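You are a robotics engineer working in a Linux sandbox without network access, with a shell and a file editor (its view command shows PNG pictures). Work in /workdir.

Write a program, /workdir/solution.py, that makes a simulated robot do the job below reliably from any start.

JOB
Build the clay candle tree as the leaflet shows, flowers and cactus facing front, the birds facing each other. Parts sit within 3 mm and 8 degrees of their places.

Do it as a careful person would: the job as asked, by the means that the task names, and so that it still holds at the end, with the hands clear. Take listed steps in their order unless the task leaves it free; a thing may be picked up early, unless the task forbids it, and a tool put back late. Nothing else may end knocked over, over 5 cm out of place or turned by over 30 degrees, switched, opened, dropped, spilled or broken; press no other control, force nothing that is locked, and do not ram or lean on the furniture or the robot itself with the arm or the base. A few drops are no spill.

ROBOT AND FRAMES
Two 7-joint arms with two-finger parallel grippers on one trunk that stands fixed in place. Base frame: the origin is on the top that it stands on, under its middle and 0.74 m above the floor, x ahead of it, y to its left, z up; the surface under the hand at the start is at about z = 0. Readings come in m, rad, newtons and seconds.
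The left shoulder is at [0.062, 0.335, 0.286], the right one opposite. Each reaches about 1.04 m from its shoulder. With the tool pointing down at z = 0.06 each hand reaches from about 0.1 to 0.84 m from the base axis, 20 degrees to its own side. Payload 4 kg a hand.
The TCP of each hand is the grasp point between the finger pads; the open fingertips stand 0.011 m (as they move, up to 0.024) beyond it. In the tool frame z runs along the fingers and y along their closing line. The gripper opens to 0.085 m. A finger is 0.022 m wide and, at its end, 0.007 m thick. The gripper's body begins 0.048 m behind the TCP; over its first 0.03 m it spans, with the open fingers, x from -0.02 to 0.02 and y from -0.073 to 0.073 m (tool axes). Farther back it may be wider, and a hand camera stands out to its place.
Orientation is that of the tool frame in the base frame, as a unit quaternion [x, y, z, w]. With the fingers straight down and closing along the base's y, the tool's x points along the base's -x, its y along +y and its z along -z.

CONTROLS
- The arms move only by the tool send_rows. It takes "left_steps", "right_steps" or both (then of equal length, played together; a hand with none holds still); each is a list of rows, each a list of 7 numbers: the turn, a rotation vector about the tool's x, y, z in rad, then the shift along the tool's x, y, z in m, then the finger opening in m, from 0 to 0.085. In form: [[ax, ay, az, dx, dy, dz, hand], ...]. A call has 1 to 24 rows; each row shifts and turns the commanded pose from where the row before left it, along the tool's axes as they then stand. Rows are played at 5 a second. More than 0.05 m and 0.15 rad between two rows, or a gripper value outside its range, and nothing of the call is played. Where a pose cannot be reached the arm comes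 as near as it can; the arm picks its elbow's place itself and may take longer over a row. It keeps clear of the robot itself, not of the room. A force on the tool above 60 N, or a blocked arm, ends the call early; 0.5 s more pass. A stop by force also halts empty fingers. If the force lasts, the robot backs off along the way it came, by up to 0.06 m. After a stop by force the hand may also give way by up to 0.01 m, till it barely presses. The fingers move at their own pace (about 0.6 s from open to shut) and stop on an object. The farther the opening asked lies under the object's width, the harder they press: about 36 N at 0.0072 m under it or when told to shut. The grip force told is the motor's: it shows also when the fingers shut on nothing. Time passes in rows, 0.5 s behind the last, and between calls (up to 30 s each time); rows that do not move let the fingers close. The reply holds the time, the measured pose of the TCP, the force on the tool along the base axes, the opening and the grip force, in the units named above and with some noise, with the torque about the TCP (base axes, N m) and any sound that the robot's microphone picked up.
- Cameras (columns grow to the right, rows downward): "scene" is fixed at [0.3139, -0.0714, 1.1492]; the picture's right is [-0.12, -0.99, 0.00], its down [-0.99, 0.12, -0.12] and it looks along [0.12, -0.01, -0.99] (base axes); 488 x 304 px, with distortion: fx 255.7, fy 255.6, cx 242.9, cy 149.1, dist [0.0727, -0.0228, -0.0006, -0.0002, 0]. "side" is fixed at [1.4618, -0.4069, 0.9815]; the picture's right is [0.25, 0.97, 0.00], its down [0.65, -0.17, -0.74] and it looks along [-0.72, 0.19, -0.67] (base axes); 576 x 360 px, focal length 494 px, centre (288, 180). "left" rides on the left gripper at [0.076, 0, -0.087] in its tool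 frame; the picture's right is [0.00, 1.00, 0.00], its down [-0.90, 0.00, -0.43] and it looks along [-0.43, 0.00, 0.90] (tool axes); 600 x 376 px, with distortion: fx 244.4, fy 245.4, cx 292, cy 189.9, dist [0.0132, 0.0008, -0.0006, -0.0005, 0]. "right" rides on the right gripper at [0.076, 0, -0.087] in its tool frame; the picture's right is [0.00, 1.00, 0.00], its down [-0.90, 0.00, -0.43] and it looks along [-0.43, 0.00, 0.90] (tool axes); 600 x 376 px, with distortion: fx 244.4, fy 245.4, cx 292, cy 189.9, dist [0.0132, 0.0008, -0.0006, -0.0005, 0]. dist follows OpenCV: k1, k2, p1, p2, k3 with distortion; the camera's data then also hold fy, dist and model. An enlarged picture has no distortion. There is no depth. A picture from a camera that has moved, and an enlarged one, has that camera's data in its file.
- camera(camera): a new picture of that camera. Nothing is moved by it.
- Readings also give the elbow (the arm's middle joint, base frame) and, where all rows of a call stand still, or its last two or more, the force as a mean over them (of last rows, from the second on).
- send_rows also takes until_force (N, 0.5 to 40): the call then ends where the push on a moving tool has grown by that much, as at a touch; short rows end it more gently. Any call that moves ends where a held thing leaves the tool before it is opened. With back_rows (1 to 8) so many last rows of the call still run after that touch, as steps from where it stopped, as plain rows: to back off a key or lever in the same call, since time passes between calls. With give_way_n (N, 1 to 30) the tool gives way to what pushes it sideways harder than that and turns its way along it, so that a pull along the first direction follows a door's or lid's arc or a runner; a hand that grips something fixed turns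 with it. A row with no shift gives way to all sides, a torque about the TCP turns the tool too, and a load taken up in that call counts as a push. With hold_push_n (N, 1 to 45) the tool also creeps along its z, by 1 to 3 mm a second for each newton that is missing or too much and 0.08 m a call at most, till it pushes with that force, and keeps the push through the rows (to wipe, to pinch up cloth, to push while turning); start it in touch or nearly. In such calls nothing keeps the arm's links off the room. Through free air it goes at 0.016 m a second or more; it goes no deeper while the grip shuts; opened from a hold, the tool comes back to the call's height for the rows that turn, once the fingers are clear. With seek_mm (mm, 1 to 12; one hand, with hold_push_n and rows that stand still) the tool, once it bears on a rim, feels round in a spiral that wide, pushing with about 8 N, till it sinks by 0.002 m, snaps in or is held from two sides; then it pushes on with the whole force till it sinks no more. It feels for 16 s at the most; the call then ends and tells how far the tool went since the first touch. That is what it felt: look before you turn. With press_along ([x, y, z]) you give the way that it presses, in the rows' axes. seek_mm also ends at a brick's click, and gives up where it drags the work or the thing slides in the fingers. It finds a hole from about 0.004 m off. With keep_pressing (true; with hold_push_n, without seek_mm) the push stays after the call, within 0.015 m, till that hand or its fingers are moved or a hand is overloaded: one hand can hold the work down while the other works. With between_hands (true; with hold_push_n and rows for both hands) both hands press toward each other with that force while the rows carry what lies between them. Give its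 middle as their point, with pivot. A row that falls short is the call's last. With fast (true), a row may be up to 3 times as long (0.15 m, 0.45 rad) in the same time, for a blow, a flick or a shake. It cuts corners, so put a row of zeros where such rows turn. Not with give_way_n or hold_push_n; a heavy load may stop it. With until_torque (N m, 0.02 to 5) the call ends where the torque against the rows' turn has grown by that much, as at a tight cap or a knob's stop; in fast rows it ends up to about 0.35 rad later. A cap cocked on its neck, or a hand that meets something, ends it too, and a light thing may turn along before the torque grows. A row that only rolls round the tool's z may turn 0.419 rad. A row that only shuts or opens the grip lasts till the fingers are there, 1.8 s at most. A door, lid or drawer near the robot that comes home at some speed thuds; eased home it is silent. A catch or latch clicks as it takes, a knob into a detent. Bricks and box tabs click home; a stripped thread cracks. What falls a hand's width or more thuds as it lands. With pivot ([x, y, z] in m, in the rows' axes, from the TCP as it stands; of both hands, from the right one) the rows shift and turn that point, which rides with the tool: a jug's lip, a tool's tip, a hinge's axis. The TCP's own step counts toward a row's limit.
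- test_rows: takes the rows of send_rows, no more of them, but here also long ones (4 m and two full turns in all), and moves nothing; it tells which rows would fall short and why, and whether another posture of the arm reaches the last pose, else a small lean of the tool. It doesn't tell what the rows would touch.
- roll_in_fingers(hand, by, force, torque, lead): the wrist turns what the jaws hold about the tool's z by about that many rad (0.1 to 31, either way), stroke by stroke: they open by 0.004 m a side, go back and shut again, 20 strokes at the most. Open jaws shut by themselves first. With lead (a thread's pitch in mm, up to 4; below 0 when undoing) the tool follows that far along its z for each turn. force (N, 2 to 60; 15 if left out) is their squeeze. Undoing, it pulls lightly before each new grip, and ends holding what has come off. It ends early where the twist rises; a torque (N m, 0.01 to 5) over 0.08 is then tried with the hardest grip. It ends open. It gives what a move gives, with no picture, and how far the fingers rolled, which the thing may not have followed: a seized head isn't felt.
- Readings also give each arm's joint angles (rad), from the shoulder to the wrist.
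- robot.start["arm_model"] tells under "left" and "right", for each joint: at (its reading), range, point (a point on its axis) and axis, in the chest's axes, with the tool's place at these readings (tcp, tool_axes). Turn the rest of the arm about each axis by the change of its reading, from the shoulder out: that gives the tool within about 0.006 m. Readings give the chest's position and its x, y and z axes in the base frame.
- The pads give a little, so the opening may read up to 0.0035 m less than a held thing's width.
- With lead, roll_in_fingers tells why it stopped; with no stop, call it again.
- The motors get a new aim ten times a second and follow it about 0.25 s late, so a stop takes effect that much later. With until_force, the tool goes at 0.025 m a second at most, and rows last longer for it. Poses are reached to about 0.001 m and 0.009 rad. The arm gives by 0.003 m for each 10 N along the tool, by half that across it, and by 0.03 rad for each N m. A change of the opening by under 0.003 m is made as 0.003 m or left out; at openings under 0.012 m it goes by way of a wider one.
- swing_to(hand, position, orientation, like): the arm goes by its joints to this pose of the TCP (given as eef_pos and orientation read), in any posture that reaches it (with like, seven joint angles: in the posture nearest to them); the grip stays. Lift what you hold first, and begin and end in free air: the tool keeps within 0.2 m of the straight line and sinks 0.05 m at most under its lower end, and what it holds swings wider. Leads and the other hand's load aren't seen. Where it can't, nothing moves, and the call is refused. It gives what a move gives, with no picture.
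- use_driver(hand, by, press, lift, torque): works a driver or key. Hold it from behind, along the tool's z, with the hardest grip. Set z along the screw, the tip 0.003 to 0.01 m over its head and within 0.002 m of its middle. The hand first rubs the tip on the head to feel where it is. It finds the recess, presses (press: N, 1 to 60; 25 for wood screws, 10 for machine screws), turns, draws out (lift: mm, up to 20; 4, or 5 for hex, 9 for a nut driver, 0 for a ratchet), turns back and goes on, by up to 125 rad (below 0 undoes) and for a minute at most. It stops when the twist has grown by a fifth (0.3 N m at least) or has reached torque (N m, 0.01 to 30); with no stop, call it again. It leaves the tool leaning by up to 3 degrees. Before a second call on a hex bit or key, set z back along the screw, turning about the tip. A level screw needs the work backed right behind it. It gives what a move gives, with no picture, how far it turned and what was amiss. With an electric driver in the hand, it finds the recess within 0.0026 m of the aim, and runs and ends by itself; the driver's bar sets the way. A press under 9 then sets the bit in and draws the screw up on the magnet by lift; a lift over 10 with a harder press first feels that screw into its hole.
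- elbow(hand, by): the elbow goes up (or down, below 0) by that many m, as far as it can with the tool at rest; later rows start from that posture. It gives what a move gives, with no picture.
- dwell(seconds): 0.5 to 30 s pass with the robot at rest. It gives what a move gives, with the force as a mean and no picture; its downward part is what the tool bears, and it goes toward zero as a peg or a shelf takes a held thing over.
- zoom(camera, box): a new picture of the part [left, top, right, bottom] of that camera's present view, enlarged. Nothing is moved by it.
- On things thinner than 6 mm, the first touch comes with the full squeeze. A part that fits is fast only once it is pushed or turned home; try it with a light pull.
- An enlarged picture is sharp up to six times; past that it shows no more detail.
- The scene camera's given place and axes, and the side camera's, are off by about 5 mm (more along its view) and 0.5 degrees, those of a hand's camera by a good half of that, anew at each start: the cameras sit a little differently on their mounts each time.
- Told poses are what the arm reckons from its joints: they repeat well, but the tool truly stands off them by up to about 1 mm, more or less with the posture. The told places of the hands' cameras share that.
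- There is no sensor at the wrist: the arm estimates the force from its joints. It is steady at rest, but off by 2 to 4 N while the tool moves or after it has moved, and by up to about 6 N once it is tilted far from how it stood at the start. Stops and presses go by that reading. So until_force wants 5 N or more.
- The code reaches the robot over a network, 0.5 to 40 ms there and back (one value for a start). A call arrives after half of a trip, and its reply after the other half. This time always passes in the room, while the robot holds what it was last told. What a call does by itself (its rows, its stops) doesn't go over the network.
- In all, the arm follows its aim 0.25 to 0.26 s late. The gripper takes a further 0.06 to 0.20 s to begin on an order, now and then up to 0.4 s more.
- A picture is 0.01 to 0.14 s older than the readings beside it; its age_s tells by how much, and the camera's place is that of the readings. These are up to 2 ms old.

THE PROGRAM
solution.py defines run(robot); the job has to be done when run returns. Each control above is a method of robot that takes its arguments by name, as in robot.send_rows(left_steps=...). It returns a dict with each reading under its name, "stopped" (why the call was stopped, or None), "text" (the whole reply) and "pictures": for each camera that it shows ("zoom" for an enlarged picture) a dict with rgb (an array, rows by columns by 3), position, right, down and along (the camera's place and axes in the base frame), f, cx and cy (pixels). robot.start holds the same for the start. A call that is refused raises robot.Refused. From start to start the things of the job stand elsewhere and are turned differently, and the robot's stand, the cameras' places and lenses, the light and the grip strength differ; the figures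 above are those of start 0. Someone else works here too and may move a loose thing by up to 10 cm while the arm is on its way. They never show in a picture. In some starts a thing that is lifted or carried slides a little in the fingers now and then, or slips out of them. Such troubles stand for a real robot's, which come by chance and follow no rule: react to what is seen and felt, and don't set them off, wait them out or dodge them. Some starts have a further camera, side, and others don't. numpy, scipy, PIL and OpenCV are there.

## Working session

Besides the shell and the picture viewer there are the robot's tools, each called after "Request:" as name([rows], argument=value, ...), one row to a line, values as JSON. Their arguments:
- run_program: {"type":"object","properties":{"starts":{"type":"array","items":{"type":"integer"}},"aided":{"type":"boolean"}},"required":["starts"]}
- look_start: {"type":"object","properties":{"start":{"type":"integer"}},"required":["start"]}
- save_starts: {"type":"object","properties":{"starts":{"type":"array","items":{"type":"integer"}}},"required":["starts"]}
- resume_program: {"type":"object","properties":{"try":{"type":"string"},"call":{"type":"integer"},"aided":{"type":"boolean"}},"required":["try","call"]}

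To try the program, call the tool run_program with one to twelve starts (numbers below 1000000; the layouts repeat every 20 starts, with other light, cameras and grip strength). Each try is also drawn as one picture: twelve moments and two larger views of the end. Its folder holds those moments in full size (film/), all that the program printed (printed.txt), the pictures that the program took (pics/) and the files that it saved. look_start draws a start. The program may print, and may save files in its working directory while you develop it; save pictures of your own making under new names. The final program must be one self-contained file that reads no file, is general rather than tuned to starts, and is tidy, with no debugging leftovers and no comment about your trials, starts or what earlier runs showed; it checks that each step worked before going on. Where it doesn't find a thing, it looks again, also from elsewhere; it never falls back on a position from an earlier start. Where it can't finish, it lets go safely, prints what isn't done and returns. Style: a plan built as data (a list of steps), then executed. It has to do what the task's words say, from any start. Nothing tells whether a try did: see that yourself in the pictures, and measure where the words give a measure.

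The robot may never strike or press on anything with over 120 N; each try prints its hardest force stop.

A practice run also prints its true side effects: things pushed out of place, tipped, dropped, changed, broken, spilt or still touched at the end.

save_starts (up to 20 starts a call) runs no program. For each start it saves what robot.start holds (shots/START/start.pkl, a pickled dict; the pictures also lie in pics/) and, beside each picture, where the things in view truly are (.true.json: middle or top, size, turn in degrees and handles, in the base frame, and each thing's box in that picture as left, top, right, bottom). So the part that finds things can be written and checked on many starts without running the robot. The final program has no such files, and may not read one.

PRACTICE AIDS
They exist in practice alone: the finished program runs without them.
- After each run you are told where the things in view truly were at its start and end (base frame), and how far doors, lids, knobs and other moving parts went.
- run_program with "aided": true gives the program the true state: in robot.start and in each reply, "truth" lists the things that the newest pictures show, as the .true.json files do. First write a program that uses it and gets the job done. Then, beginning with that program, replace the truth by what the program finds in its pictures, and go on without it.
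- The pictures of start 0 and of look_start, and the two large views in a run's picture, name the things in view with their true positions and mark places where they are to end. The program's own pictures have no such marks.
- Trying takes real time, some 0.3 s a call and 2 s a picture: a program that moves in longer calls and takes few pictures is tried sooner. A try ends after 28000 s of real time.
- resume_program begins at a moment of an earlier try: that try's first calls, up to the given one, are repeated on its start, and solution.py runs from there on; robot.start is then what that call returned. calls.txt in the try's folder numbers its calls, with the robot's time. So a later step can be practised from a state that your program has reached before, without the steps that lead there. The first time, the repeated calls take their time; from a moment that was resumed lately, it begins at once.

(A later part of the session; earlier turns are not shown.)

```bash
cd /workdir; cat src/50_arm.py src/60_world.py
```

```text
# ---------------------------------------------------------------- the arms

FOLDED = np.array([(0, 0.05, 0, 1.4, 0, 1.7, 0), (0, -0.3, 0, 1.55, 0, 1.85, 0)])


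def effort(postures, others):
    """About how much it takes to swing between postures."""
    change = np.abs(postures - others)
    return change.max(-1) + 0.15 * change.sum(-1)


class Arm:
    """One arm: its kinematics, its camera's mount, and its state as last read."""

    def __init__(self, side, start):
        model = start["arm_model"][side]
        chest = pose(start["chest position"], np.transpose(start["chest axes"]))
        self.side, self.at, self.limits = side, np.array(model["at"]), np.array(model["range"])
        self.pivots = apply(chest, model["point"])
        self.axes = unit(np.array(model["axis"]) @ chest[:3, :3].T)
        self.foot = self.pivots[0] * (1, 1, 0)
        self.read(start)
        self.first_tool = self.aim = self.tool  # rows go on from the aim, not from where the tool got to
        self.mount = inverse(self.tool) @ told_frame(start["pictures"][side])
        self.asked, self.calibrated = min(self.opening, 0.085), False
        self.looks, self.shunned = [], []  # where it has looked from, and postures that have failed
        self.load = self.in_hand = self.width = self.as_taken = None
        self.porch = self.clear_height = None  # the way out, while the hand is down among things

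    def read(self, reply):
        turn = Rotation.from_quat(reply[self.side + "_orientation"]).as_matrix()
        self.tool = pose(reply[self.side + "_eef_pos"], turn)
        self.joints = np.array(reply[self.side + "_joint angles"])
        self.opening = reply[self.side + "_grip_width"]
        self.force = np.array(reply[self.side + "_contact_force"])

    def chain(self, postures):
        """The tool poses, and the joints' pivots and axes, for rows of joint angles."""
        frames = np.tile(np.eye(4), (len(postures), 1, 1))
        pivots, axes = [], []
        for pivot, axis, angles in zip(self.pivots, self.axes, (postures - self.at).T):
            pivots.append(frames[:, :3, :3] @ pivot + frames[:, :3, 3])
            axes.append(frames[:, :3, :3] @ axis)
            frames[:, :3, :3] = frames[:, :3, :3] @ Rotation.from_rotvec(np.outer(angles, axis)).as_matrix()
            frames[:, :3, 3] = pivots[-1] - frames[:, :3, :3] @ pivot
        return frames @ self.first_tool, np.stack(pivots, 1), np.stack(axes, 1)

    def solve(self, tools, seeds, margin=0.1):
        """Postures near `seeds`, with the same third joint, for tool poses; NaN where none is."""
        tools = np.array(tools)
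        postures = np.array(np.broadcast_to(seeds, (len(tools), 7)))
        for step in range(16):
            now, pivots, axes = self.chain(postures)
            turn = turn_vector(tools[:, :3, :3] @ now[:, :3, :3].transpose(0, 2, 1))
            if step < 2:
                postures[:, 6] += (turn * axes[:, 6]).sum(1)
                continue
            error = np.c_[tools[:, :3, 3] - now[:, :3, 3], 0.3 * turn]
            slopes = np.concatenate([np.cross(axes, now[:, None, :3, 3] - pivots), 0.3 * axes], 2)
            slopes[:, 2] = 0
            square = slopes.transpose(0, 2, 1) @ slopes + 1e-4 * np.eye(6)
            change = (slopes @ np.linalg.solve(square, error[..., None]))[..., 0]
            postures += change / np.maximum(1, 2 * np.abs(change).max(1, keepdims=True))
        postures = wrap(postures)
        good = (np.linalg.norm(error, axis=1) < MM) & (self.slack(postures) > margin)
        return np.where(good[:, None] & (postures[:, 3:4] > 0.3), postures, np.nan)

    def reach(self, tools, elbow=0.0):
        """Elbow-up postures for tool poses, with the third joint at `elbow`."""
        tools = np.array(tools)
        wrists = tools[:, :3, 3] - 0.31 * tools[:, :3, 2] - self.foot
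        seeds = np.tile([0, 0.4, elbow, 1.5, 0, 1.2, 0], (len(tools), 1))
        seeds[:, 0] = np.arctan2(wrists[:, 1], wrists[:, 0]) * self.axes[0, 2]
        return self.solve(tools, seeds)

    def slack(self, postures):
        return np.minimum(postures - self.limits[:, 0], self.limits[:, 1] - postures).min(-1)

    def mistrust(self, posture):
        return sum(6 for failed in self.shunned if effort(failed, posture) < 0.6)

    def column(self):
        return turned(lathe(UNKNOWN, [(0, 50), (190, 50), (230, 68), (330, 68), (350, 40)]),
                      pose(self.foot))

    def links(self):
        """The moving links as they stand, without the hand."""
        shoulder, elbow, wrist, flange = self.chain(self.joints[None])[1][0, [1, 3, 5, 6]] / MM
        return (cone(UNKNOWN, shoulder, elbow, 62, 62) + ball(UNKNOWN, elbow, 75)
                + cone(UNKNOWN, elbow, wrist, 60, 52) + ball(UNKNOWN, wrist, 65)
                + cone(UNKNOWN, wrist, flange, 52, 44))

    def hand(self):
        return turned(hand_solids(self.opening / MM), self.tool)

    def solids(self):
        return self.column() + self.links() + self.hand()

    def carried(self):
        return [] if self.load is None else self.load.solids()

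    def cloud(self):
        """Points on the hand and its load, in the tool frame."""
        points = hand_points(5 * round(self.opening / MM / 5), 8)
        return points if self.load is None else np.r_[points, apply(self.in_hand, self.load.kind.points[::3])]


# ---------------------------------------------------------------- what stands where

LEAST_SCORE, SURE_SCORE, GOOD_WORTH, FULL_WORTH = 0.55, 0.72, 0.5, 0.6
BLIND = np.eye(UNKNOWN + 1)[UNKNOWN]
SMALL_KINDS = [kind for kind in KIT if kind not in (FOOT, *BOUGHS)]
RIGHT, CROOKED, DOUBTFUL = range(3)
Sighting = namedtuple("Sighting", "kind match worth")


class Part:
    """A part that has been found. `worth` rates its best sighting.

    Once it is built in by `step`, `base` is what bears it and `state` how it was seen to sit.
    """

    def __init__(self, kind, frame, worth):
        self.kind, self.pose, self.worth = kind, frame, worth
        self.base = self.step = self.state = None

    def solids(self):
        return turned(self.kind.solids, self.pose)

    def points(self):
        return apply(self.pose, self.kind.points)

    def middle(self):
        return apply(self.pose, UP * self.kind.height / 2)

    def upright(self):
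        return lean_of(self.pose) < 0.3


class World:
    """The table (its y points to the wall), the leaflet and the parts, as far as seen."""

    CELL, HALF = 0.008, 170

    def __init__(self, arms):
        self.arms, self.parts, self.built = arms, [], {}
        self.table = self.leaflet = None
        self.missed = []  # parts that have gone from the hand or from their place
        self.upset = False  # whether parts may have fallen over
        self.tree_astray = False
        self.unexplored = 0.25  # up to this height there may be things that are not known yet
        side = (np.arange(2 * self.HALF) - self.HALF) * self.CELL
        self.ground = grid(side, side, [0])
        self.votes, self.whites = np.zeros((len(self.ground), 3)), []

    def robot(self):
        return MAST + [solid for arm in self.arms for solid in arm.solids()]

    def around(self, *left_out):
        """The leaflet and all parts but these and the held ones, as solids."""
        left_out += tuple(arm.load for arm in self.arms)
        leaflet = [] if self.leaflet is None else turned(LEAFLET, self.leaflet)
        return leaflet + [s for part in self.parts if part not in left_out for s in part.solids()]

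    def over_table(self, points, margin=0.0):
        return (np.abs(apply(inverse(self.table), points)[..., :2]) < TABLE_SIZE / 2 - margin).all(-1)

    def table_colour(self, view):
        """The colour of the table top in this view, or None if too little of it shows."""
        spots = view.on_level(pixel_grid(view), 0)
        known = (self.over_table(spots, 0.03) if self.table is not None else
                 (np.abs(spots - self.arms[0].foot * (1, 0, 0))[..., :2] < (0.08, 0.33)).all(-1))
        known &= ~covered(view, view.robot + self.around())
        return np.median(view.rgb[known], 0) if known.sum() > 300 else None

    def find_furniture(self, view):
        """Adds a wide view to what is known of the table and the leaflet."""
        relative = view.rgb / view.grey
        value = relative.mean(2)
        tint = np.ptp(relative, axis=2) / (value + 0.05)
        told = ~covered(view, view.robot) & ~view.blank()
        top = ramp(tint, 0.16, 0.08) * ramp(value, 1.35, 1.2) * ramp(value, 0.4, 0.55)
        floor = ramp(relative[..., 0] / (relative[..., 2] + 0.01), 1.17, 1.27) * (value > 0.6)
        white = ramp(value, 1.15, 1.3) * ramp(tint, 0.3, 0.2)
        near = np.linalg.norm(self.ground - view.eye, axis=1) < 2.5 * view.eye[2]
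        self.votes += view.look_up(np.dstack([top * told, floor * told, told]), self.ground) * near[:, None]
        self.whites.append((view, (2 * white - 1) * told))
        self.fit_table()
        self.fit_leaflet()

    def fit_table(self):
        """The table is the grey oblong under both arms, with floor to be seen before it."""
        side = 2 * self.HALF
        seen = (self.votes[:, :2] / (self.votes[:, 2:] + 0.3)).astype(np.float32)
        feet, best = np.array([arm.foot for arm in self.arms]), -np.inf
        size = np.rint(TABLE_SIZE / self.CELL).astype(int)
        for angle in np.arange(0, np.pi, DEG / 2):
            turn = yawed(angle)[:2, :2]
            warp = np.c_[turn[::-1], self.HALF - turn[::-1].sum(1) * self.HALF]
            top, floor = cv2.split(cv2.warpAffine(seen.reshape(side, side, 2), warp, (side, side),
                                                  flags=cv2.INTER_LINEAR | cv2.WARP_INVERSE_MAP))
            sums = (cv2.boxFilter(top - 4 * floor, -1, size, normalize=False)
                    + 2 * cv2.boxFilter(floor, -1, size + 12, normalize=False))
            across = feet[:, :2] @ turn
            low, high = across.max(0) - TABLE_SIZE / 2, across.min(0) + TABLE_SIZE / 2
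            (x0, y0), (x1, y1) = (np.array([low, high]) / self.CELL + self.HALF).astype(int)
            sums = sums[y0:y1 + 1, x0:x1 + 1]
            if sums.size and sums.max() > best:
                best, (y, x) = sums.max(), np.unravel_index(sums.argmax(), sums.shape)
                centre = (np.array([x + x0, y + y0, self.HALF]) - self.HALF) * self.CELL
                self.table = yawed(angle) @ pose(centre)
        x, y, _ = apply(inverse(self.table), self.ground).T
        beside = (np.abs(x) < TABLE_SIZE[0] / 2) & (np.abs(np.abs(y) - TABLE_SIZE[1] / 2 - 0.08) < 0.08)
        if seen[beside, 1] @ np.sign(y[beside]) > 0:
            self.table = self.table @ yawed(np.pi)

    def fit_leaflet(self):
        """The leaflet is the white board before the wall that faces the table's front."""
        width, length = LEAFLET_SIZE * MM
        sheet = grid(np.linspace(-0.48, 0.48, 12) * width, np.linspace(0.02, 0.98, 9) * length, [0])
        rim = grid(np.linspace(-0.56, 0.56, 14) * width, np.linspace(-0.1, 0.4, 6) * length, [0])
        rim = rim[(np.abs(rim[:, 0]) > width / 2) | (rim[:, 1] < -0.01)]
        x, y, z = apply(LEAFLET_FACE, np.r_[sheet, rim]).T
        signs = np.r_[np.ones(len(sheet)), -2 * np.ones(len(rim))]

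        def best_of(places):
            cos, sin = np.cos(places[:, 2:]), np.sin(places[:, 2:])
            spots = apply(self.table, np.stack(np.broadcast_arrays(
                places[:, :1] + cos * x - sin * y, places[:, 1:2] + sin * x + cos * y, z), -1))
            return places[sum(view.look_up(white, spots) @ signs for view, white in self.whites).argmax()]

        place = best_of(grid(np.arange(-25, 26) * 0.02, np.arange(12) * 0.02, np.arange(-3, 4) * 8 * DEG))
        place = best_of(place + grid(*[np.arange(-5, 6)] * 3) * (0.004, 0.004, 1.5 * DEG))
        self.leaflet = self.table @ pose((*place[:2], 0), UP * place[2])

    def loose(self, kind=None):
        """The parts that are neither built in nor held."""
        held = [arm.load for arm in self.arms]
        return [part for part in self.parts
                if part.base is None and part not in held and kind in (None, part.kind)]

    def unbuilt(self, kind):
        return KIT[kind] - sum(part.kind is kind for part in self.built.values())

    def complete(self):
        return not KIT - Counter(part.kind for part in self.parts if part.worth > GOOD_WORTH)

    def miss(self, part):
        """Strikes off a part that is not where it should be, and all that was built on it."""
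        for borne in self.borne_by(part):
            self.miss(borne)
        self.parts = [other for other in self.parts if other is not part]
        self.built = {name: other for name, other in self.built.items() if other is not part}
        self.missed.append(part)

    def borne_by(self, part):
        return [other for other in self.parts if other.base is part and other is not part]

    def seat(self, step):
        """The pose that a step's part takes on its base, as that stands."""
        return self.built[step.base].pose @ pose(np.multiply(step.place, MM), UP * step.turn * DEG)

    def build_in(self, part, step):
        part.base, part.step, self.built[step.name] = self.built[step.base], step, part
        part.state = DOUBTFUL
        self.reseat(part)

    def reseat(self, part):
        """Puts a built part exactly on its seat, turned as it is."""
        seat = self.seat(part.step)
        self.move(part, seat @ yawed(yaw_of(inverse(seat) @ part.pose)))

    def off_turn(self, part):
        """By how much a built part is turned on its seat, if it has a front."""
        turn = yaw_of(inverse(self.seat(part.step)) @ part.pose)
        return wrap(turn, 2 * np.pi / part.kind.symmetry) if part.kind.has_front else 0.0

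    def straightening(self, part):
        """The turn about the rod that would bring the bough under a part in line with the foot."""
        bough = part.base
        return bough.pose @ yawed(-self.off_turn(bough) if bough.kind in BOUGHS else 0) @ inverse(bough.pose)

    def doubt_all(self):
        for part in self.built.values():
            part.state = DOUBTFUL if part.step else None

    def move(self, part, frame):
        change = frame @ inverse(part.pose)
        for borne in self.borne_by(part):
            self.move(borne, change @ borne.pose)
        part.pose = frame

    def table_shares(self, view, hidden, grain):
        """The colours on the table, but for where solids hide it or pixels are over `grain` wide.

        Where a part may show against the floor, only colours that the floor lacks are told.
        """
        shares = colour_shares(view.rgb, view.grey)
        spots, tops = (view.on_level(pixel_grid(view), height) for height in (0, 0.05))
        far = np.linalg.norm(spots - view.eye, axis=2) > min(2.2 * view.eye[2], grain * view.focal)
        relative = view.rgb / view.grey
        glaring = (shares[..., [GREEN, PINK]].max(2) > 0.3) | (relative.min(2) < 0.4 * relative.max(2))
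        told = self.over_table(spots, 0.004) | (glaring & self.over_table(tops, -0.03))
        hidden = hidden + [solid for arm in self.arms for solid in arm.carried()]
        shares[far | view.blank() | ~told] = BLIND
        shares[covered(view, view.robot, LOOSE_HEIGHT) | covered(view, hidden)] = BLIND
        return shares

    def unexplained(self, view, colours=HUES):
        """Where this view shows colours that belong to no well-known part."""
        known = self.around(*[part for part in self.parts if part.worth <= GOOD_WORTH])
        shares = self.table_shares(view, known, 6 * MM)
        return view.on_level(np.concatenate([patches(view, shares, colour) for colour in colours]), 0.025)

    def notice(self, view):
        """Brings the loose parts up to date with a view."""
        shares = self.table_shares(view, self.around(*self.loose()), 2.6 * MM)

        def sighting(kind, frame, reach):
            match = likeness(view, shares, kind, frame, reach)
            grain = np.linalg.norm(frame[:3, 3] - view.eye) / view.focal / MM
            return Sighting(kind, match, min(match.score * match.visible ** 0.5 - 0.12 * grain, FULL_WORTH))

        def account_for(part):
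            shares[covered(view, part.solids())] = BLIND

        doubtful = {}
        for part in sorted(self.loose(), key=lambda p: -len(p.kind.points)):
            seen = sighting(part.kind, part.pose, 0.008)
            if seen.match.score < SURE_SCORE and seen.match.visible > 0.6:
                doubtful[part] = seen
                continue
            if seen.worth >= part.worth and seen.match.visible > 0.6:
                part.pose, part.worth = seen.match.pose, seen.worth
            account_for(part)
        for kinds in ([FOOT], [LONG_BOUGH], [SHORT_BOUGH], SMALL_KINDS):
            kinds = [kind for kind in kinds if self.unbuilt(kind)]
            middles = {colour: patches(view, shares, colour) for colour in {kind.colour for kind in kinds}}
            found = [sighting(kind, frame, 0.02 if kind is FOOT else 0.006) for kind in kinds
                     for rest in [np.eye(4)] + kind.falls * self.upset
                     for frame in guesses(view, middles[kind.colour], kind, rest)]
            for seen in sorted(found, key=lambda s: -s.match.score):
                if seen.match.score > LEAST_SCORE and seen.match.visible > 0.6:
                    seen = sighting(seen.kind, seen.match.pose, 0.002)
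                    if seen.match.score > LEAST_SCORE and seen.match.visible > 0.6 and self.admits(seen):
                        account_for(self.enter(seen, doubtful))
            for part in doubtful:
                if part.kind in kinds and doubtful[part].match.score > 0.4:
                    account_for(part)
        self.parts = [part for part in self.parts if part not in doubtful
                      or doubtful[part].match.score > 0.3 or doubtful[part].match.visible < 0.8]

    def follow_tree(self, view):
        """Moves the tree to where this view shows its foot, if that is plainly another place."""
        foot = self.built["foot"]
        shares = self.table_shares(view, self.around(foot, *self.built.values()), 2.6 * MM)
        frames = guesses(view, patches(view, shares, BLUE), FOOT, yawed(yaw_of(foot.pose)))
        here, *elsewhere = [likeness(view, shares, FOOT, frame, 0.02) for frame in [foot.pose] + frames]
        best = max([here] + elsewhere, key=lambda match: match.score)
        if best.score > LEAST_SCORE and best.visible > 0.6:
            self.move(foot, best.pose)

    def admits(self, seen):
        """Whether the place of a sighting is not taken by a larger part that is well known."""
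        larger = [part.points() for part in self.parts
                  if part.worth > GOOD_WORTH and len(part.kind.points) > 1.6 * len(seen.kind.points)
                  and part.kind not in SMALL_KINDS]
        return all(np.linalg.norm(points - seen.match.pose[:3, 3], axis=1).min() > 0.007 for points in larger)

    def enter(self, seen, doubtful):
        """Takes a sighting for a new part, or for the one that was known in about that place."""
        new = Part(seen.kind, seen.match.pose, seen.worth)
        for old in self.loose():
            large = old.kind is new.kind and new.kind not in SMALL_KINDS
            if np.linalg.norm(old.middle() - new.middle()) < (1 if large else 0.02):
                gone = old in doubtful and doubtful.pop(old).match.score < seen.match.score - 0.15
                if gone or new.worth >= old.worth:
                    old.kind, old.pose, old.worth = new.kind, new.pose, new.worth
                return old
        self.parts.append(new)
        return new
```

```bash
cd /workdir; cat src/70_paths.py src/80_body.py
```

```text
# ---------------------------------------------------------------- finding ways

MAST_POINTS, LEAFLET_POINTS = surface_points(MAST, 6 * MM), surface_points(LEAFLET, 6 * MM)
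TRAVEL_ROOM, LINK_ROOM, FINGER_ROOM = 0.022, 0.012, 2.5 * MM
ELBOWS = (0, 0.6, -0.6, 1.1, -1.1)
SCATTER = np.array([0.4, 0.3, 0.4, 0.3, 0.3, 0.3, 0.6])
MOST_TILT = 76 * DEG

# Balls that enclose an arm's links: between which two joints, how far along, and the radius.
LINK_BALLS = np.array([(1, 3, share, 0.058) for share in np.linspace(0.42, 0.88, 5)]
                      + [(3, 5, 0, 0.072), (5, 6, 0, 0.06), (5, 6, 0.3, 0.05), (5, 6, 0.55, 0.043)]
                      + [(3, 5, share, 0.055) for share in np.linspace(0.17, 0.85, 5)])
HAND_BALLS = np.array([(0, 0, -0.01), (0, 0, -0.08), (0.05, 0, -0.13)])


def link_balls(pivots):
    start, end = (pivots[:, LINK_BALLS[:, column].astype(int)] for column in (0, 1))
    return start + (end - start) * LINK_BALLS[:, 2:3]


class Obstacles:
    """A cloud of points, the table and the wall, to measure the room that is left to an arm."""

    def __init__(self, world, points):
        columns = [surface_points(arm.column(), 6 * MM) for arm in world.arms]
        leaflet = apply(world.leaflet, LEAFLET_POINTS)
        self.tree = cKDTree(np.concatenate([MAST_POINTS, leaflet, *columns, *points]), balanced_tree=False)
        self.level, self.backward = world.unexplored, world.table[:3, 1]
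        self.wall = world.table[:3, 3] @ self.backward + TABLE_SIZE[1] / 2 - 0.02

    @classmethod
    def of(cls, world, arm, other=True):
        """All that this arm and its load can run into, with or without the other arm."""
        others = [surface_points(second.links() + second.hand(), 10 * MM)
                  for second in world.arms if other and second is not arm]
        return cls(world, others + [part.points() for part in world.parts if part is not arm.load])

    def room(self, points, limit):
        near = self.tree.query(points, distance_upper_bound=limit)[0]
        return np.minimum(np.minimum(near, limit), self.wall - points @ self.backward)

    def link_room(self, pivots):
        return (self.room(link_balls(pivots), 0.12) - LINK_BALLS[:, 3]).min(1)

    def rooms(self, arm, postures, cloud):
        """The room around the links, and around, beneath and behind a cloud that moves with the tool."""
        tools, pivots, _ = arm.chain(postures)
        points = cloud @ tools[:, :3, :3].transpose(0, 2, 1) + tools[:, None, :3, 3]
        upper_arm = np.linalg.norm(points[:, ::5, None] - link_balls(pivots)[:, None, :5], axis=3)
        return np.stack([self.link_room(pivots), self.room(points, 0.03).min(1),
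                         points[..., 2].min(1) - self.level, upper_arm.min((1, 2)) - 0.065], 1)

    def allow(self, arm, postures):
        return (self.rooms(arm, postures, arm.cloud()) > TRAVEL_ROOM).all(1)


def route(arm, goal, obstacles):
    """Postures to swing through from where the arm stands to `goal`; none if there is no way."""
    cloud = arm.cloud()
    ends = np.array([arm.joints, goal])
    end_rooms = np.minimum(obstacles.rooms(arm, ends, cloud), TRAVEL_ROOM)
    end_tools = arm.chain(ends)[0]

    def free(postures):
        """Near the two ends, which may be tight, less room is asked for."""
        tools = arm.chain(postures)[0]
        away = np.linalg.norm(tools[:, None, :3, 3] - end_tools[:, :3, 3], axis=2)
        asked = (end_rooms - 0.15 * np.abs(end_rooms) - MM + 0.12 * away[..., None]).min(1)
        return (obstacles.rooms(arm, postures, cloud) > np.minimum(asked, TRAVEL_ROOM)).all(1)

    def free_between(one, other):
        count = 6 + int(np.abs(other - one) @ (60, 60, 35, 45, 25, 30, 12))
        postures = np.linspace(one, other, count)[1:-1]
        return all(free(postures[start::4]).all() for start in range(4))

    between = np.linspace(*ends, 5)
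    tools = arm.chain(between)[0]
    vias = [arm.solve(pose(UP * rise) @ tools, between) for rise in (0.04, 0.09, 0.16, 0.25, 0.35)]
    vias += [np.where((1, 0, 0, 0, 0, 0, 1), between, folded) for folded in FOLDED]
    vias = np.concatenate(vias)
    vias = vias[np.isfinite(vias[:, 0])]
    scattered = np.repeat(vias, 4, 0)
    scattered = np.r_[scattered, np.repeat(ends, 60, 0)]
    spread = np.where(np.arange(len(scattered)) < 4 * len(vias), 1, 0.35)[:, None] * SCATTER
    scattered += np.random.default_rng(len(arm.shunned)).normal(size=scattered.shape) * spread
    for nodes in (vias, np.r_[vias, scattered[arm.slack(scattered) > 0.1]]):
        nodes = np.r_[ends, nodes[free(nodes)]]
        costs, passed = effort(nodes[:, None], nodes) + 0.35, set()
        for _ in range(250):
            before, path = dijkstra(costs, indices=1, return_predecessors=True)[1], [0]
            while before[path[-1]] >= 0:
                path.append(before[path[-1]])
            if len(path) == 1:
                break
            for a, b in zip(path, path[1:]):
                if (a, b) not in passed and not free_between(nodes[a], nodes[b]):
                    costs[a, b] = costs[b, a] = 0
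                    break
                passed.add((a, b))
            else:
                return list(nodes[path[1:]])
    return []


def pointing_down(direction, tilt):
    """The tool's turn when it closes along `direction` and leans to its camera's side by `tilt`."""
    return yawed(direction - np.pi / 2) @ pose(turn=(0, np.pi, 0)) @ pose(turn=(0, -tilt, 0))


# The tool's pose in a part's frame. Holds with one key are the same to the part's symmetry.
Hold = namedtuple("Hold", "key tool width cost")

# The hand comes from `top`, where the arm has `posture`, down to `porch` and from there to `tool`.
Way = namedtuple("Way", "arm hold tool porch top posture")


@functools.cache
def holds_of(kind):
    """The holds on a part that stands upright."""
    holds, (low, width, directions) = [], kind.grip
    for direction, tilt in itertools.product(directions, range(-50, 51, 10)):
        turn = pointing_down(direction * DEG, tilt * DEG)
        past_axis = (14 - 11 * abs(np.sin(tilt * DEG))) / np.cos(tilt * DEG)
        place = UP * (low + 14) + turn[:3, 2] * (past_axis - fingertip(width))
        key = (tilt, direction % (360 // kind.symmetry) if kind.symmetry else 0)
        cost = (tilt / 22) ** 2 + 0.3 * (tilt < 0) + 0.8 * (kind.symmetry == 2 and direction % 90 > 0)
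        holds.append(Hold(key, shifted(turn, place * MM), width, cost))
    return holds


def side_holds(kind, frame):
    """The holds on a part that has fallen over, with the camera toward the part's top."""
    (height, width), axis = kind.waist, frame[:3, 2]
    heading = np.arctan2(axis[1], axis[0])
    directions = np.multiply(ALL_ROUND, DEG) if axis[2] < -0.95 else heading + np.array([-90, 90]) * DEG
    holds, level = [], apply(frame, kind.points)[:, 2].min()
    for direction, tilt in itertools.product(directions, np.arange(-20, 51, 5) * DEG):
        turn = pointing_down(direction, tilt)
        tool = shifted(turn, apply(frame, UP * height * MM) - turn[:3, 2] * fingertip(width) * MM)
        past_axis = (apply(tool, pad_corners(width))[:, 2].min() - level - MM) / np.cos(tilt)
        slant = np.arccos(-turn[:3, 2] @ axis)
        if past_axis > 2 * MM and slant > 55 * DEG and turn[:3, 0] @ axis > 0.1:
            tool = inverse(frame) @ tool @ pose(UP * min(past_axis, 12 * MM))
            holds.append(Hold(len(holds), tool, width, ((slant / DEG - 70) / 12) ** 2))
    return holds


def holds_now(arm, turns, width):
    """The hold that an arm has on its load, as it comes out in these turns (degrees) of the load."""
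    return [Hold(None, yawed(turn * DEG) @ inverse(arm.in_hand), width, 0) for turn in turns]


class Site:
    """A part in some pose, and the ways in which a hand can get to it there and away again.

    The hand comes straight down, or down beside the part by `sidestep` and then in sideways.
    """

    def __init__(self, world, part, frame, holds, arms, depth=0.0, sidestep=0.0):
        self.frame, self.depth, self.holds, self.rooms, self.ways = frame, depth, holds, {}, []
        if not holds:
            return
        self.own = apply(frame, part.kind.points)
        self.tools = frame @ np.array([hold.tool for hold in holds])
        backward = unit((0.01 * self.tools[:, :3, 0] - self.tools[:, :3, 2]) * (1, 1, 0))
        self.porches = np.array([*map(shifted, self.tools, sidestep * (backward + UP / 4))])
        self.tops = raised(self.porches, max(depth + 0.025, np.ptp(self.own[:, 2]) + 0.02))
        self.pad_level = min(apply(tool, pad_corners(hold.width))[:, 2].min()
                             for tool, hold in zip(self.tools, holds))
        others = np.concatenate([other.points() for other in world.parts if other is not part])
        points = np.r_[self.own, others]
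        beneath = ((points[:, 2] < self.pad_level - 0.3 * MM)
                   & (np.linalg.norm(points[:, :2] - self.own[:, :2].mean(0), axis=1) < 0.06))
        self.obstacles = Obstacles(world, [points[~beneath]])
        self.beside = Obstacles(world, [others]) if sidestep else None
        for arm in arms:
            waiting = np.flatnonzero(-self.tools[:, 2, 2] > np.cos(MOST_TILT + 0.1))
            for elbow in ELBOWS:
                waiting = self.try_reaching(arm, waiting, elbow)

    def try_reaching(self, arm, waiting, elbow):
        """Notes the ways that work with this elbow and returns the holds that are still without."""
        if not len(waiting):
            return waiting
        low = arm.reach(self.tools[waiting], elbow)
        numbers, low = waiting[np.isfinite(low[:, 0])], low[np.isfinite(low[:, 0])]
        if not len(numbers):
            return waiting
        high = arm.solve(self.tops[numbers], low)
        good = effort(low, high) < 1.2
        for postures in (low, np.where(good[:, None], high, low)):
            good &= self.obstacles.link_room(arm.chain(postures)[1]) > LINK_ROOM
        self.ways += [Way(arm, self.holds[n], self.tools[n], self.porches[n], self.tops[n], posture)
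                      for n, posture in zip(numbers[good], high[good])]
        return np.setdiff1d(waiting, numbers[good])

    def room(self, way):
        """The least room that the opened hand has on its way, and the part if it goes sideways."""
        if id(way.hold) not in self.rooms:
            hand = apply(way.tool, hand_points(way.hold.width + OPENING_PLAY, 3.5))
            room = 0.008 if hand[:, 2].min() > max(self.pad_level - 2 * MM, 0.5 * MM) else 0
            for one, other in ((way.tool, way.porch), (way.porch, way.top)):
                count = 1 + int(np.ceil(gap_between(one, other)[0] / 0.008))
                for shift in np.linspace(one[:3, 3], other[:3, 3], count) - way.tool[:3, 3]:
                    if room > FINGER_ROOM:
                        room = self.obstacles.room(hand + shift, room).min()
                    if room > FINGER_ROOM and self.beside:
                        room = self.beside.room(self.own + shift, room).min()
            self.rooms[id(way.hold)] = room
        return self.rooms[id(way.hold)]

    def tightness(self, way):
        """How poorly a way suits for lack of room, of a clear view on the part, or of a way up."""
        room = self.room(way)
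        if room <= FINGER_ROOM:
            return np.inf
        eye = apply(way.tool, way.arm.mount[:3, 3])
        sight = np.linspace(eye, self.frame[:3, 3], 16)[:10] + UP * self.depth
        hidden = self.obstacles.room(sight, 0.007).min() < 0.007
        hand = apply(way.top, hand_points(way.hold.width, 8))
        roofed = self.obstacles.room(hand + UP * [[[0.04]], [[0.08]], [[0.14]]], 0.008).min() < 0.008
        return (max(0.0065 - room, 0) / 0.002) ** 2 + 3 * hidden + 2 * roofed


def strain(way):
    """How poorly a way suits: a hand that leans, joints near their ends, an earlier failure."""
    return way.hold.cost / 2 + 3 * max(0.35 - way.arm.slack(way.posture), 0) + way.arm.mistrust(way.posture)


def best_ways(*sites):
    """One way for each site in turn, all with the same arm and hold; or None."""
    options = [(0.0, ())]
    for site in sites:
        alike = {}
        for way in site.ways:
            alike.setdefault((way.arm, way.hold.key), []).append((way, strain(way)))
        options = [(cost + extra + 0.4 * effort(ways[-1].posture if ways else way.arm.joints, way.posture),
                    ways + (way,))
                   for cost, ways in options
                   for way, extra in (alike.get((ways[0].arm, ways[0].hold.key), []) if ways
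                                      else itertools.chain(*alike.values()))]
    least, best = np.inf, None
    for cost, ways in sorted(options, key=lambda option: option[0]):
        for site, way in zip(sites[::-1], ways[::-1]):
            cost += site.tightness(way) if cost < least else 0
        if cost < least:
            least, best = cost, ways
    return best


def stands_for(world, arm):
    """Poses in which the load could be put on a free part of the table, the handiest first.

    It stands upright in them if the hand can lean that far.
    """
    part, tool = arm.load, inverse(arm.in_hand)
    excess = max(np.arccos(np.clip(-tool[2, 2], -1, 1)) - MOST_TILT, 0)
    rest = pose(turn=unit(np.cross(UP, tool[:3, 2])) * (excess > 5 * DEG) * excess)
    lowest = apply(rest @ tool, hand_points(arm.width, 3.5))[:, 2].min() - 1.5 * MM
    rest = raised(rest, -min(apply(rest, part.kind.points)[:, 2].min(), lowest))
    clouds = [other.points() for other in world.parts if other is not part]
    standing = Obstacles(world, clouds).tree.data
    taken = cKDTree(standing[standing[:, 2] < 0.25, :2])
    options = []
    for x, y, turn in grid(np.arange(-12, 13) * 0.05, np.arange(-6, 7) * 0.05, np.arange(12) * 30 * DEG):
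        frame = world.table @ pose((x, y, 0), UP * turn) @ rest
        points = apply(frame, part.kind.points[::25])
        room = taken.query(points[:, :2], distance_upper_bound=0.08)[0].min()
        if room > 0.03 and world.over_table(points, 0.04).all():
            away = np.linalg.norm(frame[:3, 3] - world.built["foot"].pose[:3, 3])
            options.append((5 * away - 25 * min(room, 0.08), frame))
    costs, frames = map(np.array, zip(*options))
    postures = arm.reach(frames @ tool)
    costs = costs + 0.4 * effort(postures, arm.joints) + np.random.default_rng(0).random(len(costs))
    return frames[np.argsort(costs)[:np.isfinite(costs).sum()]]


# ---------------------------------------------------------------- moving and looking

class Setback(Exception):
    """Something went otherwise than planned, so the step has to be tried again."""


def arm_balls(arm, postures):
    tools, pivots, _ = arm.chain(np.array(postures))
    return np.concatenate([link_balls(pivots), [apply(tool, HAND_BALLS) for tool in tools]], 1)


def separation(arm, postures, places):
    """For each posture of an arm, about the gap that it leaves to balls of its size at these places."""
    return np.linalg.norm(arm_balls(arm, postures)[:, :, None] - places, axis=3).min((1, 2)) - 0.13


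class Body:
    """Carries out moves and takes pictures, keeping the arms' states up to date."""

    def __init__(self, robot):
        self.robot = robot
        self.arms = [Arm(side, robot.start) for side in ("left", "right")]
        self.world = World(self.arms)
        self.lenses = {name: View.of(picture) for name, picture in robot.start["pictures"].items()}

    def other(self, arm):
        return self.arms[arm is self.arms[0]]

    def forgive(self):
        for arm in self.arms:
            arm.shunned = []

    def heed(self, arm, aim, reply):
        """Reads a move's reply and tells why it was stopped, if it was."""
        for either in self.arms:
            either.read(reply)
        distance, angle = gap_between(aim, arm.tool)
        arm.aim = arm.tool if reply["stopped"] or distance > 2.5 * MM or angle > 0.03 else aim
        if arm.load:
            arm.load.pose = arm.tool @ arm.in_hand
            if arm.opening < LEAST_WIDTH:
                part, arm.load, self.world.upset = arm.load, None, True
                self.world.miss(part)
                if gap_between(flattened(part.pose), self.world.built["foot"].pose)[0] < 0.25:
                    self.world.doubt_all()
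                raise Setback("the part slipped out")
        return reply["stopped"]

    def follow(self, arm, tools, **options):
        """Sends the rows that lead through these tool poses."""
        for batch in itertools.batched(tools, 24):
            steps = [inverse(one) @ other for one, other in zip([arm.aim, *batch], batch)]
            rows = [np.r_[turn_vector(step), step[:3, 3], arm.asked].tolist() for step in steps]
            stopped = self.heed(arm, batch[-1], self.robot.send_rows(**{arm.side + "_steps": rows}, **options))
            if stopped:
                return stopped
        return None

    def straight(self, arm, tool, stride=0.02, **options):
        distance, angle = gap_between(arm.aim, tool)
        count = 1 + int(max(distance / stride, angle / 0.1))
        return self.follow(arm, [blend(arm.aim, tool, (n + 1) / count) for n in range(count)], **options)

    def settle(self, arm, tool):
        """Goes to a pose nearby through free air, and makes up for what the arm falls short by."""
        for _ in range(3):
            if self.straight(arm, tool):
                raise Setback("the hand met something")
            if gap_between(arm.tool, tool)[0] < 1.3 * MM:
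                return
            arm.aim = arm.tool
        raise Setback("the hand cannot get there")

    def rise(self, arm):
        """Takes a hand that is down among things up, the way it came."""
        porch, height, arm.porch, arm.clear_height = arm.porch, arm.clear_height, None, None
        if porch is not None:
            self.straight(arm, porch, 0.01)
        if height is not None and height > arm.aim[2, 3]:
            self.straight(arm, raised(arm.aim, height - arm.aim[2, 3]))

    def grip(self, arm, opening):
        if opening != arm.asked:
            arm.asked = opening
            self.follow(arm, [arm.aim])

    def swing(self, arm, goal):
        """Swings by the joints, in pieces that stay near enough to a straight line."""
        tools = arm.chain(np.linspace(arm.joints, goal, 3 + int(12 * effort(arm.joints, goal))))[0]
        way = tools[:, :3, 3]
        line = np.linspace(way[0], way[-1], len(way))
        if np.linalg.norm(way - line, axis=1).max() > 0.12 or way[:, 2].min() < line[:, 2].min() - 0.03:
            self.swing(arm, (arm.joints + goal) / 2)
            return self.swing(arm, goal)
        try:
            stopped = self.heed(arm, tools[-1], self.robot.swing_to(
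                hand=arm.side, position=way[-1].tolist(), like=goal.tolist(),
                orientation=Rotation.from_matrix(tools[-1, :3, :3]).as_quat().tolist()))
        except self.robot.Refused:
            stopped = self.follow(arm, arm.chain(np.linspace(arm.joints, goal, 2 * len(way)))[0][1:])
        if stopped:
            raise Setback("the arm was stopped on its way")

    def go(self, arm, goal, obstacles):
        path = route(arm, goal, obstacles)
        for posture in path:
            self.swing(arm, posture)
        return bool(path)

    def park(self, arm, gap, places):
        """Folds an arm away, if need be, to leave a gap to these places."""
        if arm.tool[2, 3] > 0.28 and separation(arm, [arm.joints], places)[0] > gap:
            return
        parked = np.array([(turn, *folded[1:6], arm.joints[6]) for folded in FOLDED
                           for turn in np.arange(-2.8, 2.9, 0.2)])
        obstacles = Obstacles.of(self.world, arm)
        parked = parked[obstacles.allow(arm, parked)]
        lack = np.maximum(gap + 0.05 - separation(arm, parked, places), 0)
        for goal in parked[np.argsort(effort(parked, arm.joints) + 20 * lack)[:4]]:
            if effort(arm.joints, goal) < 0.3 or self.go(arm, goal, obstacles):
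                return

    def travel(self, arm, goal, *later):
        """Brings an arm to a posture, with the other one out of its way there and `later`."""
        legs = [np.linspace(*ends, 5)[1:] for ends in itertools.pairwise([arm.joints, goal, *later])]
        for gap in (0.1, 0.3):
            self.park(self.other(arm), gap, arm_balls(arm, np.concatenate(legs)).reshape(-1, 3))
            if self.go(arm, goal, Obstacles.of(self.world, arm)):
                return
        arm.shunned.append(goal)
        raise Setback("there is no free way")

    def look_at(self, point, distance, arms, tilt=15, aside=0.0):
        """Brings a point into the picture of one of the arms, from a side it has not yet seen."""
        options = []
        for arm in arms:
            sight = arm.mount[:3, 3] + distance * arm.mount[:3, :3] @ unit(np.array([aside, -0.15, 1]))
            tools = np.array([pose(point) @ pointing_down(direction * DEG, tilt * DEG) @ pose(-sight)
                              for direction in ALL_ROUND])
            postures = arm.reach(tools)
            tools, postures = tools[np.isfinite(postures[:, 0])], postures[np.isfinite(postures[:, 0])]
            if len(postures):
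                free = Obstacles.of(self.world, arm, other=False).allow(arm, postures)
                earlier = [side for spot, side in arm.looks if np.linalg.norm(spot - point) < 0.1]
                for tool, posture in zip(tools[free], postures[free]):
                    sameness = sum(max(tool[:3, 1] @ side, 0) ** 2 for side in earlier)
                    cost = effort(arm.joints, posture) + 8 * sameness + arm.mistrust(posture)
                    options.append((cost, arm, posture))
        if not options:
            return None
        _, arm, posture = min(options, key=lambda option: option[0])
        self.travel(arm, posture)
        arm.looks.append((point, arm.tool[:3, 1]))
        return arm

    def camera_frame(self, camera):
        return next((arm.tool @ arm.mount for arm in self.arms if arm.side == camera), self.lenses[camera].frame)

    def view_of(self, camera, picture):
        view = View.of(picture, self.lenses[camera].grey, self.world.robot())
        view.frame = self.camera_frame(camera)
        return view

    def wide(self, camera, picture=None):
        """A whole picture, which also tells how this camera shows grey."""
        view = self.view_of(camera, picture or self.robot.camera(camera=camera)["pictures"][camera])
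        grey = self.world.table_colour(view)
        if grey is not None or view.grey is None:
            view.grey = self.lenses[camera].grey = np.median(view.rgb, (0, 1)) if grey is None else grey
        return view

    def enlarged(self, camera, points, most=6):
        """A picture that is enlarged as far as it still holds the points."""
        lens = self.lenses[camera]
        lens.frame = self.camera_frame(camera)
        pixels = np.clip(lens.project(points), 0, lens.size)
        half = lens.size / 2 * np.clip(((np.ptp(pixels, axis=0) + 16) / lens.size).max(), 1 / most, 1)
        middle = np.clip((pixels.min(0) + pixels.max(0)) / 2, half, lens.size - half)
        reply = self.robot.zoom(camera=camera, box=np.r_[middle - half, middle + half].round(2).tolist())
        return self.view_of(camera, reply["pictures"]["zoom"])
```

```bash
cd /workdir; cat src/85_survey.py
```

```text
# ---------------------------------------------------------------- finding and measuring things

GOOD_FIT, LEAST_LIKENESS = 0.45, 0.25
MOST_TURN, MOST_SWAY = 5 * DEG, 1.8 * MM
MOUNT_PLAY = freedom(np.eye(4), (3, 3, 4), (0.4, 0.4, 0.4))


def standing_play(shift, turn, lean=0.1):
    return freedom(np.eye(4), (shift, shift, 0.3), (lean, lean, turn))


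def level_with(tool):
    """The tool's turn as it would be without its lean."""
    return pointing_down(np.arctan2(tool[1, 1], tool[0, 1]), 0)


class Surveyor:
    """Keeps the knowledge of the world true with the hands' cameras."""

    def __init__(self, body):
        self.body, self.world, self.arms = body, body.world, body.arms

    def inspect(self, camera):
        """Takes a wide look, and closer ones at all that is coloured and not yet well known."""
        view = self.body.wide(camera)
        if self.world.unexplored > LOOSE_HEIGHT:
            self.world.find_furniture(view)
        self.world.notice(view)
        spots = self.world.unexplained(view)
        for _ in range(3):
            if not len(spots) or self.world.complete():
                break
            pixels = view.project(spots)
            together = (np.abs(pixels[:, None] - pixels) < view.size / 8).all(2)
            chosen = together[together.sum(1).argmax()]
            self.world.notice(self.body.enlarged(camera, spots[chosen], 3))
            spots = spots[~chosen]
        return view

    def explore(self, point, distance, arms, *aim):
        """Inspects a place from a new side; the result is the wide view, if an arm got there."""
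        arm = self.body.look_at(point, distance, arms, *aim)
        return arm and self.inspect(arm.side)

    def search(self, kind, near=(), count=1):
        """Looks round, from ever new places, till so many loose parts of this kind are known."""
        sweep = [apply(self.world.table, (x, y, 0)) for y in (-0.15, 0.1) for x in (0, 0.35, -0.35)]
        places, followed = [(point, 0.42) for point in [*near, *sweep]], [UP]
        while len(self.world.loose(kind)) < count:
            if not places or len(followed) > 10:
                self.world.upset = True
                raise Setback(f"no {kind.name} is to be seen")
            view = self.explore(*places.pop(0), self.arms)
            for spot in self.world.unexplained(view, [kind.colour])[:2] if view else []:
                if np.linalg.norm(followed - spot, axis=1).min() > 0.08:
                    followed.append(spot)
                    places.insert(0, (spot, 0.28))

    def look_for_missed(self):
        """Looks over the parts that are in doubt on the tree, and for those that have gone astray."""
        self.review()
        while self.world.missed:
            part = self.world.missed.pop()
            place = part.middle() * (1, 1, 0)
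            self.search(part.kind, [place, place], self.world.unbuilt(part.kind))

    def calibrate(self, arm):
        """Learns how an arm's camera sits from its finger pads and from several views of the foot."""
        self.search(FOOT)
        foot = max(self.world.loose(FOOT), key=lambda part: part.worth)
        foot_views, pad_views, openings = [], [], []
        for distance, tilt, aside in ((0.36, 10, -0.55), (0.36, 10, 0.55), (0.3, 35, 0)):
            if self.explore(foot.middle() - UP * 0.03, distance, [arm], tilt, aside):
                foot_views.append(self.body.enlarged(arm.side, foot.points()))
                pad_views.append(self.body.enlarged(arm.side, corners_of(arm.hand()[:2])))
                openings.append(arm.opening / MM)
                pad_views[-1].frame, pad_views[-1].robot = arm.mount, hand_solids(openings[-1])[2:]
        if len(foot_views) < 2:
            raise Setback("the foot cannot be looked at")
        first = refine(pad_views, pads(np.mean(openings), BLACK), np.eye(4), FIXED, (), (6, 3, 1.5, 1), MOUNT_PLAY)
        if first.agreement < GOOD_FIT:
            first = Fit(None, 0, np.eye(4), MOUNT_PLAY)
        views, frame = [view.moved(first.mount) for view in foot_views], foot.pose
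        for reaches in ((14, 7, 3), (7, 3, 1.5, 1)):
            fit = refine(views, FOOT.solids, flattened(frame), standing_play(12, 3),
                         self.world.around(foot), reaches, first.mount_free)
            frame = keyed_turn([view.moved(fit.mount) for view in views], FOOT, fit.pose)
        if fit.agreement < GOOD_FIT:
            foot.worth = 0
            raise Setback("the foot could not be measured")
        foot.pose, foot.worth = fit.pose, 1
        arm.mount, arm.calibrated = arm.mount @ first.mount @ fit.mount, True

    def get_ready(self):
        """Learns the furniture, the cameras' mounts and the foot."""
        if self.world.unexplored > LOOSE_HEIGHT:
            for camera in ("scene", "left", "right"):
                self.world.find_furniture(self.body.wide(camera, self.body.robot.start["pictures"][camera]))
            self.explore(apply(self.world.table, (0, 0.1, 0)), 0.5, self.arms)
            self.world.find_furniture(self.body.wide("scene"))
            self.world.unexplored = LOOSE_HEIGHT
        for arm in sorted(self.arms, key=lambda arm: gap_between(arm.tool, self.world.table)[0]):
            if not arm.calibrated:
                self.calibrate(arm)
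        foot = max(self.world.loose(FOOT), key=lambda part: part.worth)
        foot.base = self.world.built["foot"] = foot

    def measure(self, part, views, play, reaches=(4, 2, 1), borne=()):
        """Fits a part, with those `borne` by it, to the views, and tells whether that went well."""
        solids = part.kind.solids + [s for other in borne for s in turned(other.solids(), inverse(part.pose))]
        fit = refine(views, solids, part.pose, play, self.world.around(part, *borne), reaches)
        if fit.agreement > GOOD_FIT:
            self.world.move(part, fit.pose)
        return fit.agreement > GOOD_FIT

    def measure_foot(self, views, *play):
        foot = self.world.built["foot"]
        self.world.move(foot, flattened(foot.pose))
        on_pins = [part for part in self.world.borne_by(foot) if part.step.depth == PIN_HEIGHT]
        return self.measure(foot, views, *play, borne=[part for part in on_pins if part.kind is not CUP])

    def measure_seated(self, part, views, play, reaches=(4, 2, 1)):
        """Measures a built part, which may be off its seat by `play` (mm, lean and turn in degrees)."""
        shift, lean, turn = play
        self.world.reseat(part)
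        free = freedom(part.pose, [shift] * 3, (lean, lean, turn * part.kind.has_front))
        return self.measure(part, views, free, reaches)

    def measure_tree(self, views, base):
        """Measures the foot and then, one by one, the parts from there up to `base`."""
        if base.kind is not FOOT:
            self.measure_tree(views, base.base)
            self.measure_seated(base, views, (0.3, 0.3, 1.5))
        elif not self.measure_foot(views, standing_play(2, 0.5)):
            self.world.tree_astray = True
            raise Setback("the tree is not where it was")

    def find_tree(self):
        foot = self.world.built["foot"]
        arm = self.body.look_at(foot.middle() - UP * 0.05, 0.45, [arm for arm in self.arms if not arm.load])
        if arm:
            self.world.follow_tree(self.body.wide(arm.side))
            view = self.body.enlarged(arm.side, foot.points(), 2)
            self.world.tree_astray = not self.measure_foot([view], standing_play(12, 4), (14, 7, 3, 1.5))
        if self.world.tree_astray:
            raise Setback("the tree is not to be found")

    def relocate(self, arm, part):
        """Measures a part from close by, before it is taken."""
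        kind = part.kind
        self.world.notice(self.body.wide(arm.side))
        if part in self.world.parts and part.kind is kind:
            view = self.body.enlarged(arm.side, part.points(), 4)
            spin = freedom(part.pose, (0, 0, 0), (0, 0, 10 * kind.has_front))
            play = standing_play(4, 0) if part.upright() else standing_play(4, 12, 3)
            if self.measure(part, [view], np.r_[play, spin], (6, 3, 1.5)):
                if len(kind.keys) and part.upright():
                    part.pose = keyed_turn([view], kind, part.pose)
                    self.measure(part, [view], standing_play(1, 3), (1, 0.7))
                part.worth = FULL_WORTH
                return
        if part.kind is kind:
            self.world.miss(part)
        raise Setback(f"the {kind.name} is not where it was")

    def note_load(self, arm, part):
        """Measures how a part sits between the fingers that have just closed on it, if it does."""
        view = self.body.enlarged(arm.side, part.points())
        play = (freedom(level_with(arm.tool), (0.3, 1.5, 0.3), (0, 0, 8 * bool(part.kind.symmetry)))
                if part.upright() else freedom(np.eye(4), (2, 2, 1), (4, 4, 8)))
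        fits = self.measure(part, [view], play, (3, 1.5, 0.8))
        arm.in_hand, arm.as_taken = inverse(arm.tool) @ part.pose, (view, arm.tool, part.pose)
        return fits

    def check_load(self, arm):
        """Follows how the held part has slid in the fingers, and tells whether it could."""
        part, (before, tool, frame) = arm.load, arm.as_taken
        centre = apply(frame, UP * apply(inverse(frame), tool[:3, 3])[2])
        free = np.r_[freedom(level_with(tool), (1.2, 0.4, 4), (0.7, 4, 0)),
                     freedom(frame, (0, 0, 0), (0, 0, 7 * bool(part.kind.symmetry)))]
        now = self.body.enlarged(arm.side, part.points())
        twist, alike = slide_between(before, now, turned(part.kind.solids, frame), centre, free)
        if alike > LEAST_LIKENESS:
            arm.in_hand = inverse(tool) @ nudged(pose(centre), twist) @ shifted(frame, -centre)
            part.pose = arm.tool @ arm.in_hand
        return alike > LEAST_LIKENESS

    def past_load(self, arm, points):
        """An enlarged picture in which the held part counts as a piece of the robot."""
        view = self.body.enlarged(arm.side, points)
        view.robot += arm.carried()
        return view

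    def bough_yields(self, arm):
        """Whether the load presses the long bough down, which has some play on the rod."""
        bough, place = self.world.built["long bough"], arm.load.pose[:3, 3]
        borne = self.world.borne_by(bough)
        view = self.past_load(arm, bough.points()[np.linalg.norm(bough.points() - place, axis=1) < 0.09])
        solids = turned([s for part in [bough] + borne for s in part.solids()], inverse(bough.pose))
        fit = refine([view], solids, bough.pose, freedom(bough.pose, [0.3] * 3, (0.5, 3, 0.7)),
                     self.world.around(bough, *borne), (8, 4, 2, 1))
        return fit.agreement < GOOD_FIT or place[2] - apply(fit.pose @ inverse(bough.pose), place)[2] > 3.5 * MM

    def judge(self, part, view):
        """Lifts the doubt on a built part as far as a view shows it on its seat."""
        if self.measure_seated(part, [view], (0.6, 1.5, 5), (4, 2, 1.2)):
            sway = gap_between(part.pose, self.world.straightening(part) @ part.pose)[0]
            askew = part.kind not in BOUGHS and abs(self.world.off_turn(part)) > MOST_TURN
            part.state = min(part.state, CROOKED if askew or sway > MOST_SWAY else RIGHT)

    def review(self):
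        """Looks at the built parts in doubt from several sides, till each is seen to sit right.

        Those that are never seen on their seats count as missed.
        """
        built = list(self.world.built.values())
        parts = [part for part in built if part.state == DOUBTFUL]
        for tilt in (35, 25, 15, 5):
            parts = [part for part in parts if part.state != RIGHT]
            if not parts:
                return
            middle = np.concatenate([part.points() for part in parts]).mean(0)
            arm = self.body.look_at(middle, 0.3, self.arms, tilt)
            if arm:
                view = self.body.enlarged(arm.side, np.concatenate([part.points() for part in built]))
                self.measure_tree([view], self.world.built["foot"])
                for bough in [part for part in built if part.kind in BOUGHS and part not in parts]:
                    self.measure_seated(bough, [view], (0.3, 0.3, 1.5))
                for part in parts:
                    close = len(parts) < 5 and part.kind not in BOUGHS
                    self.judge(part, self.body.enlarged(arm.side, part.points(), 4) if close else view)
        for part in parts:
            if part.state == DOUBTFUL and part in self.world.parts:
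                self.world.upset = True
                self.world.miss(part)
```

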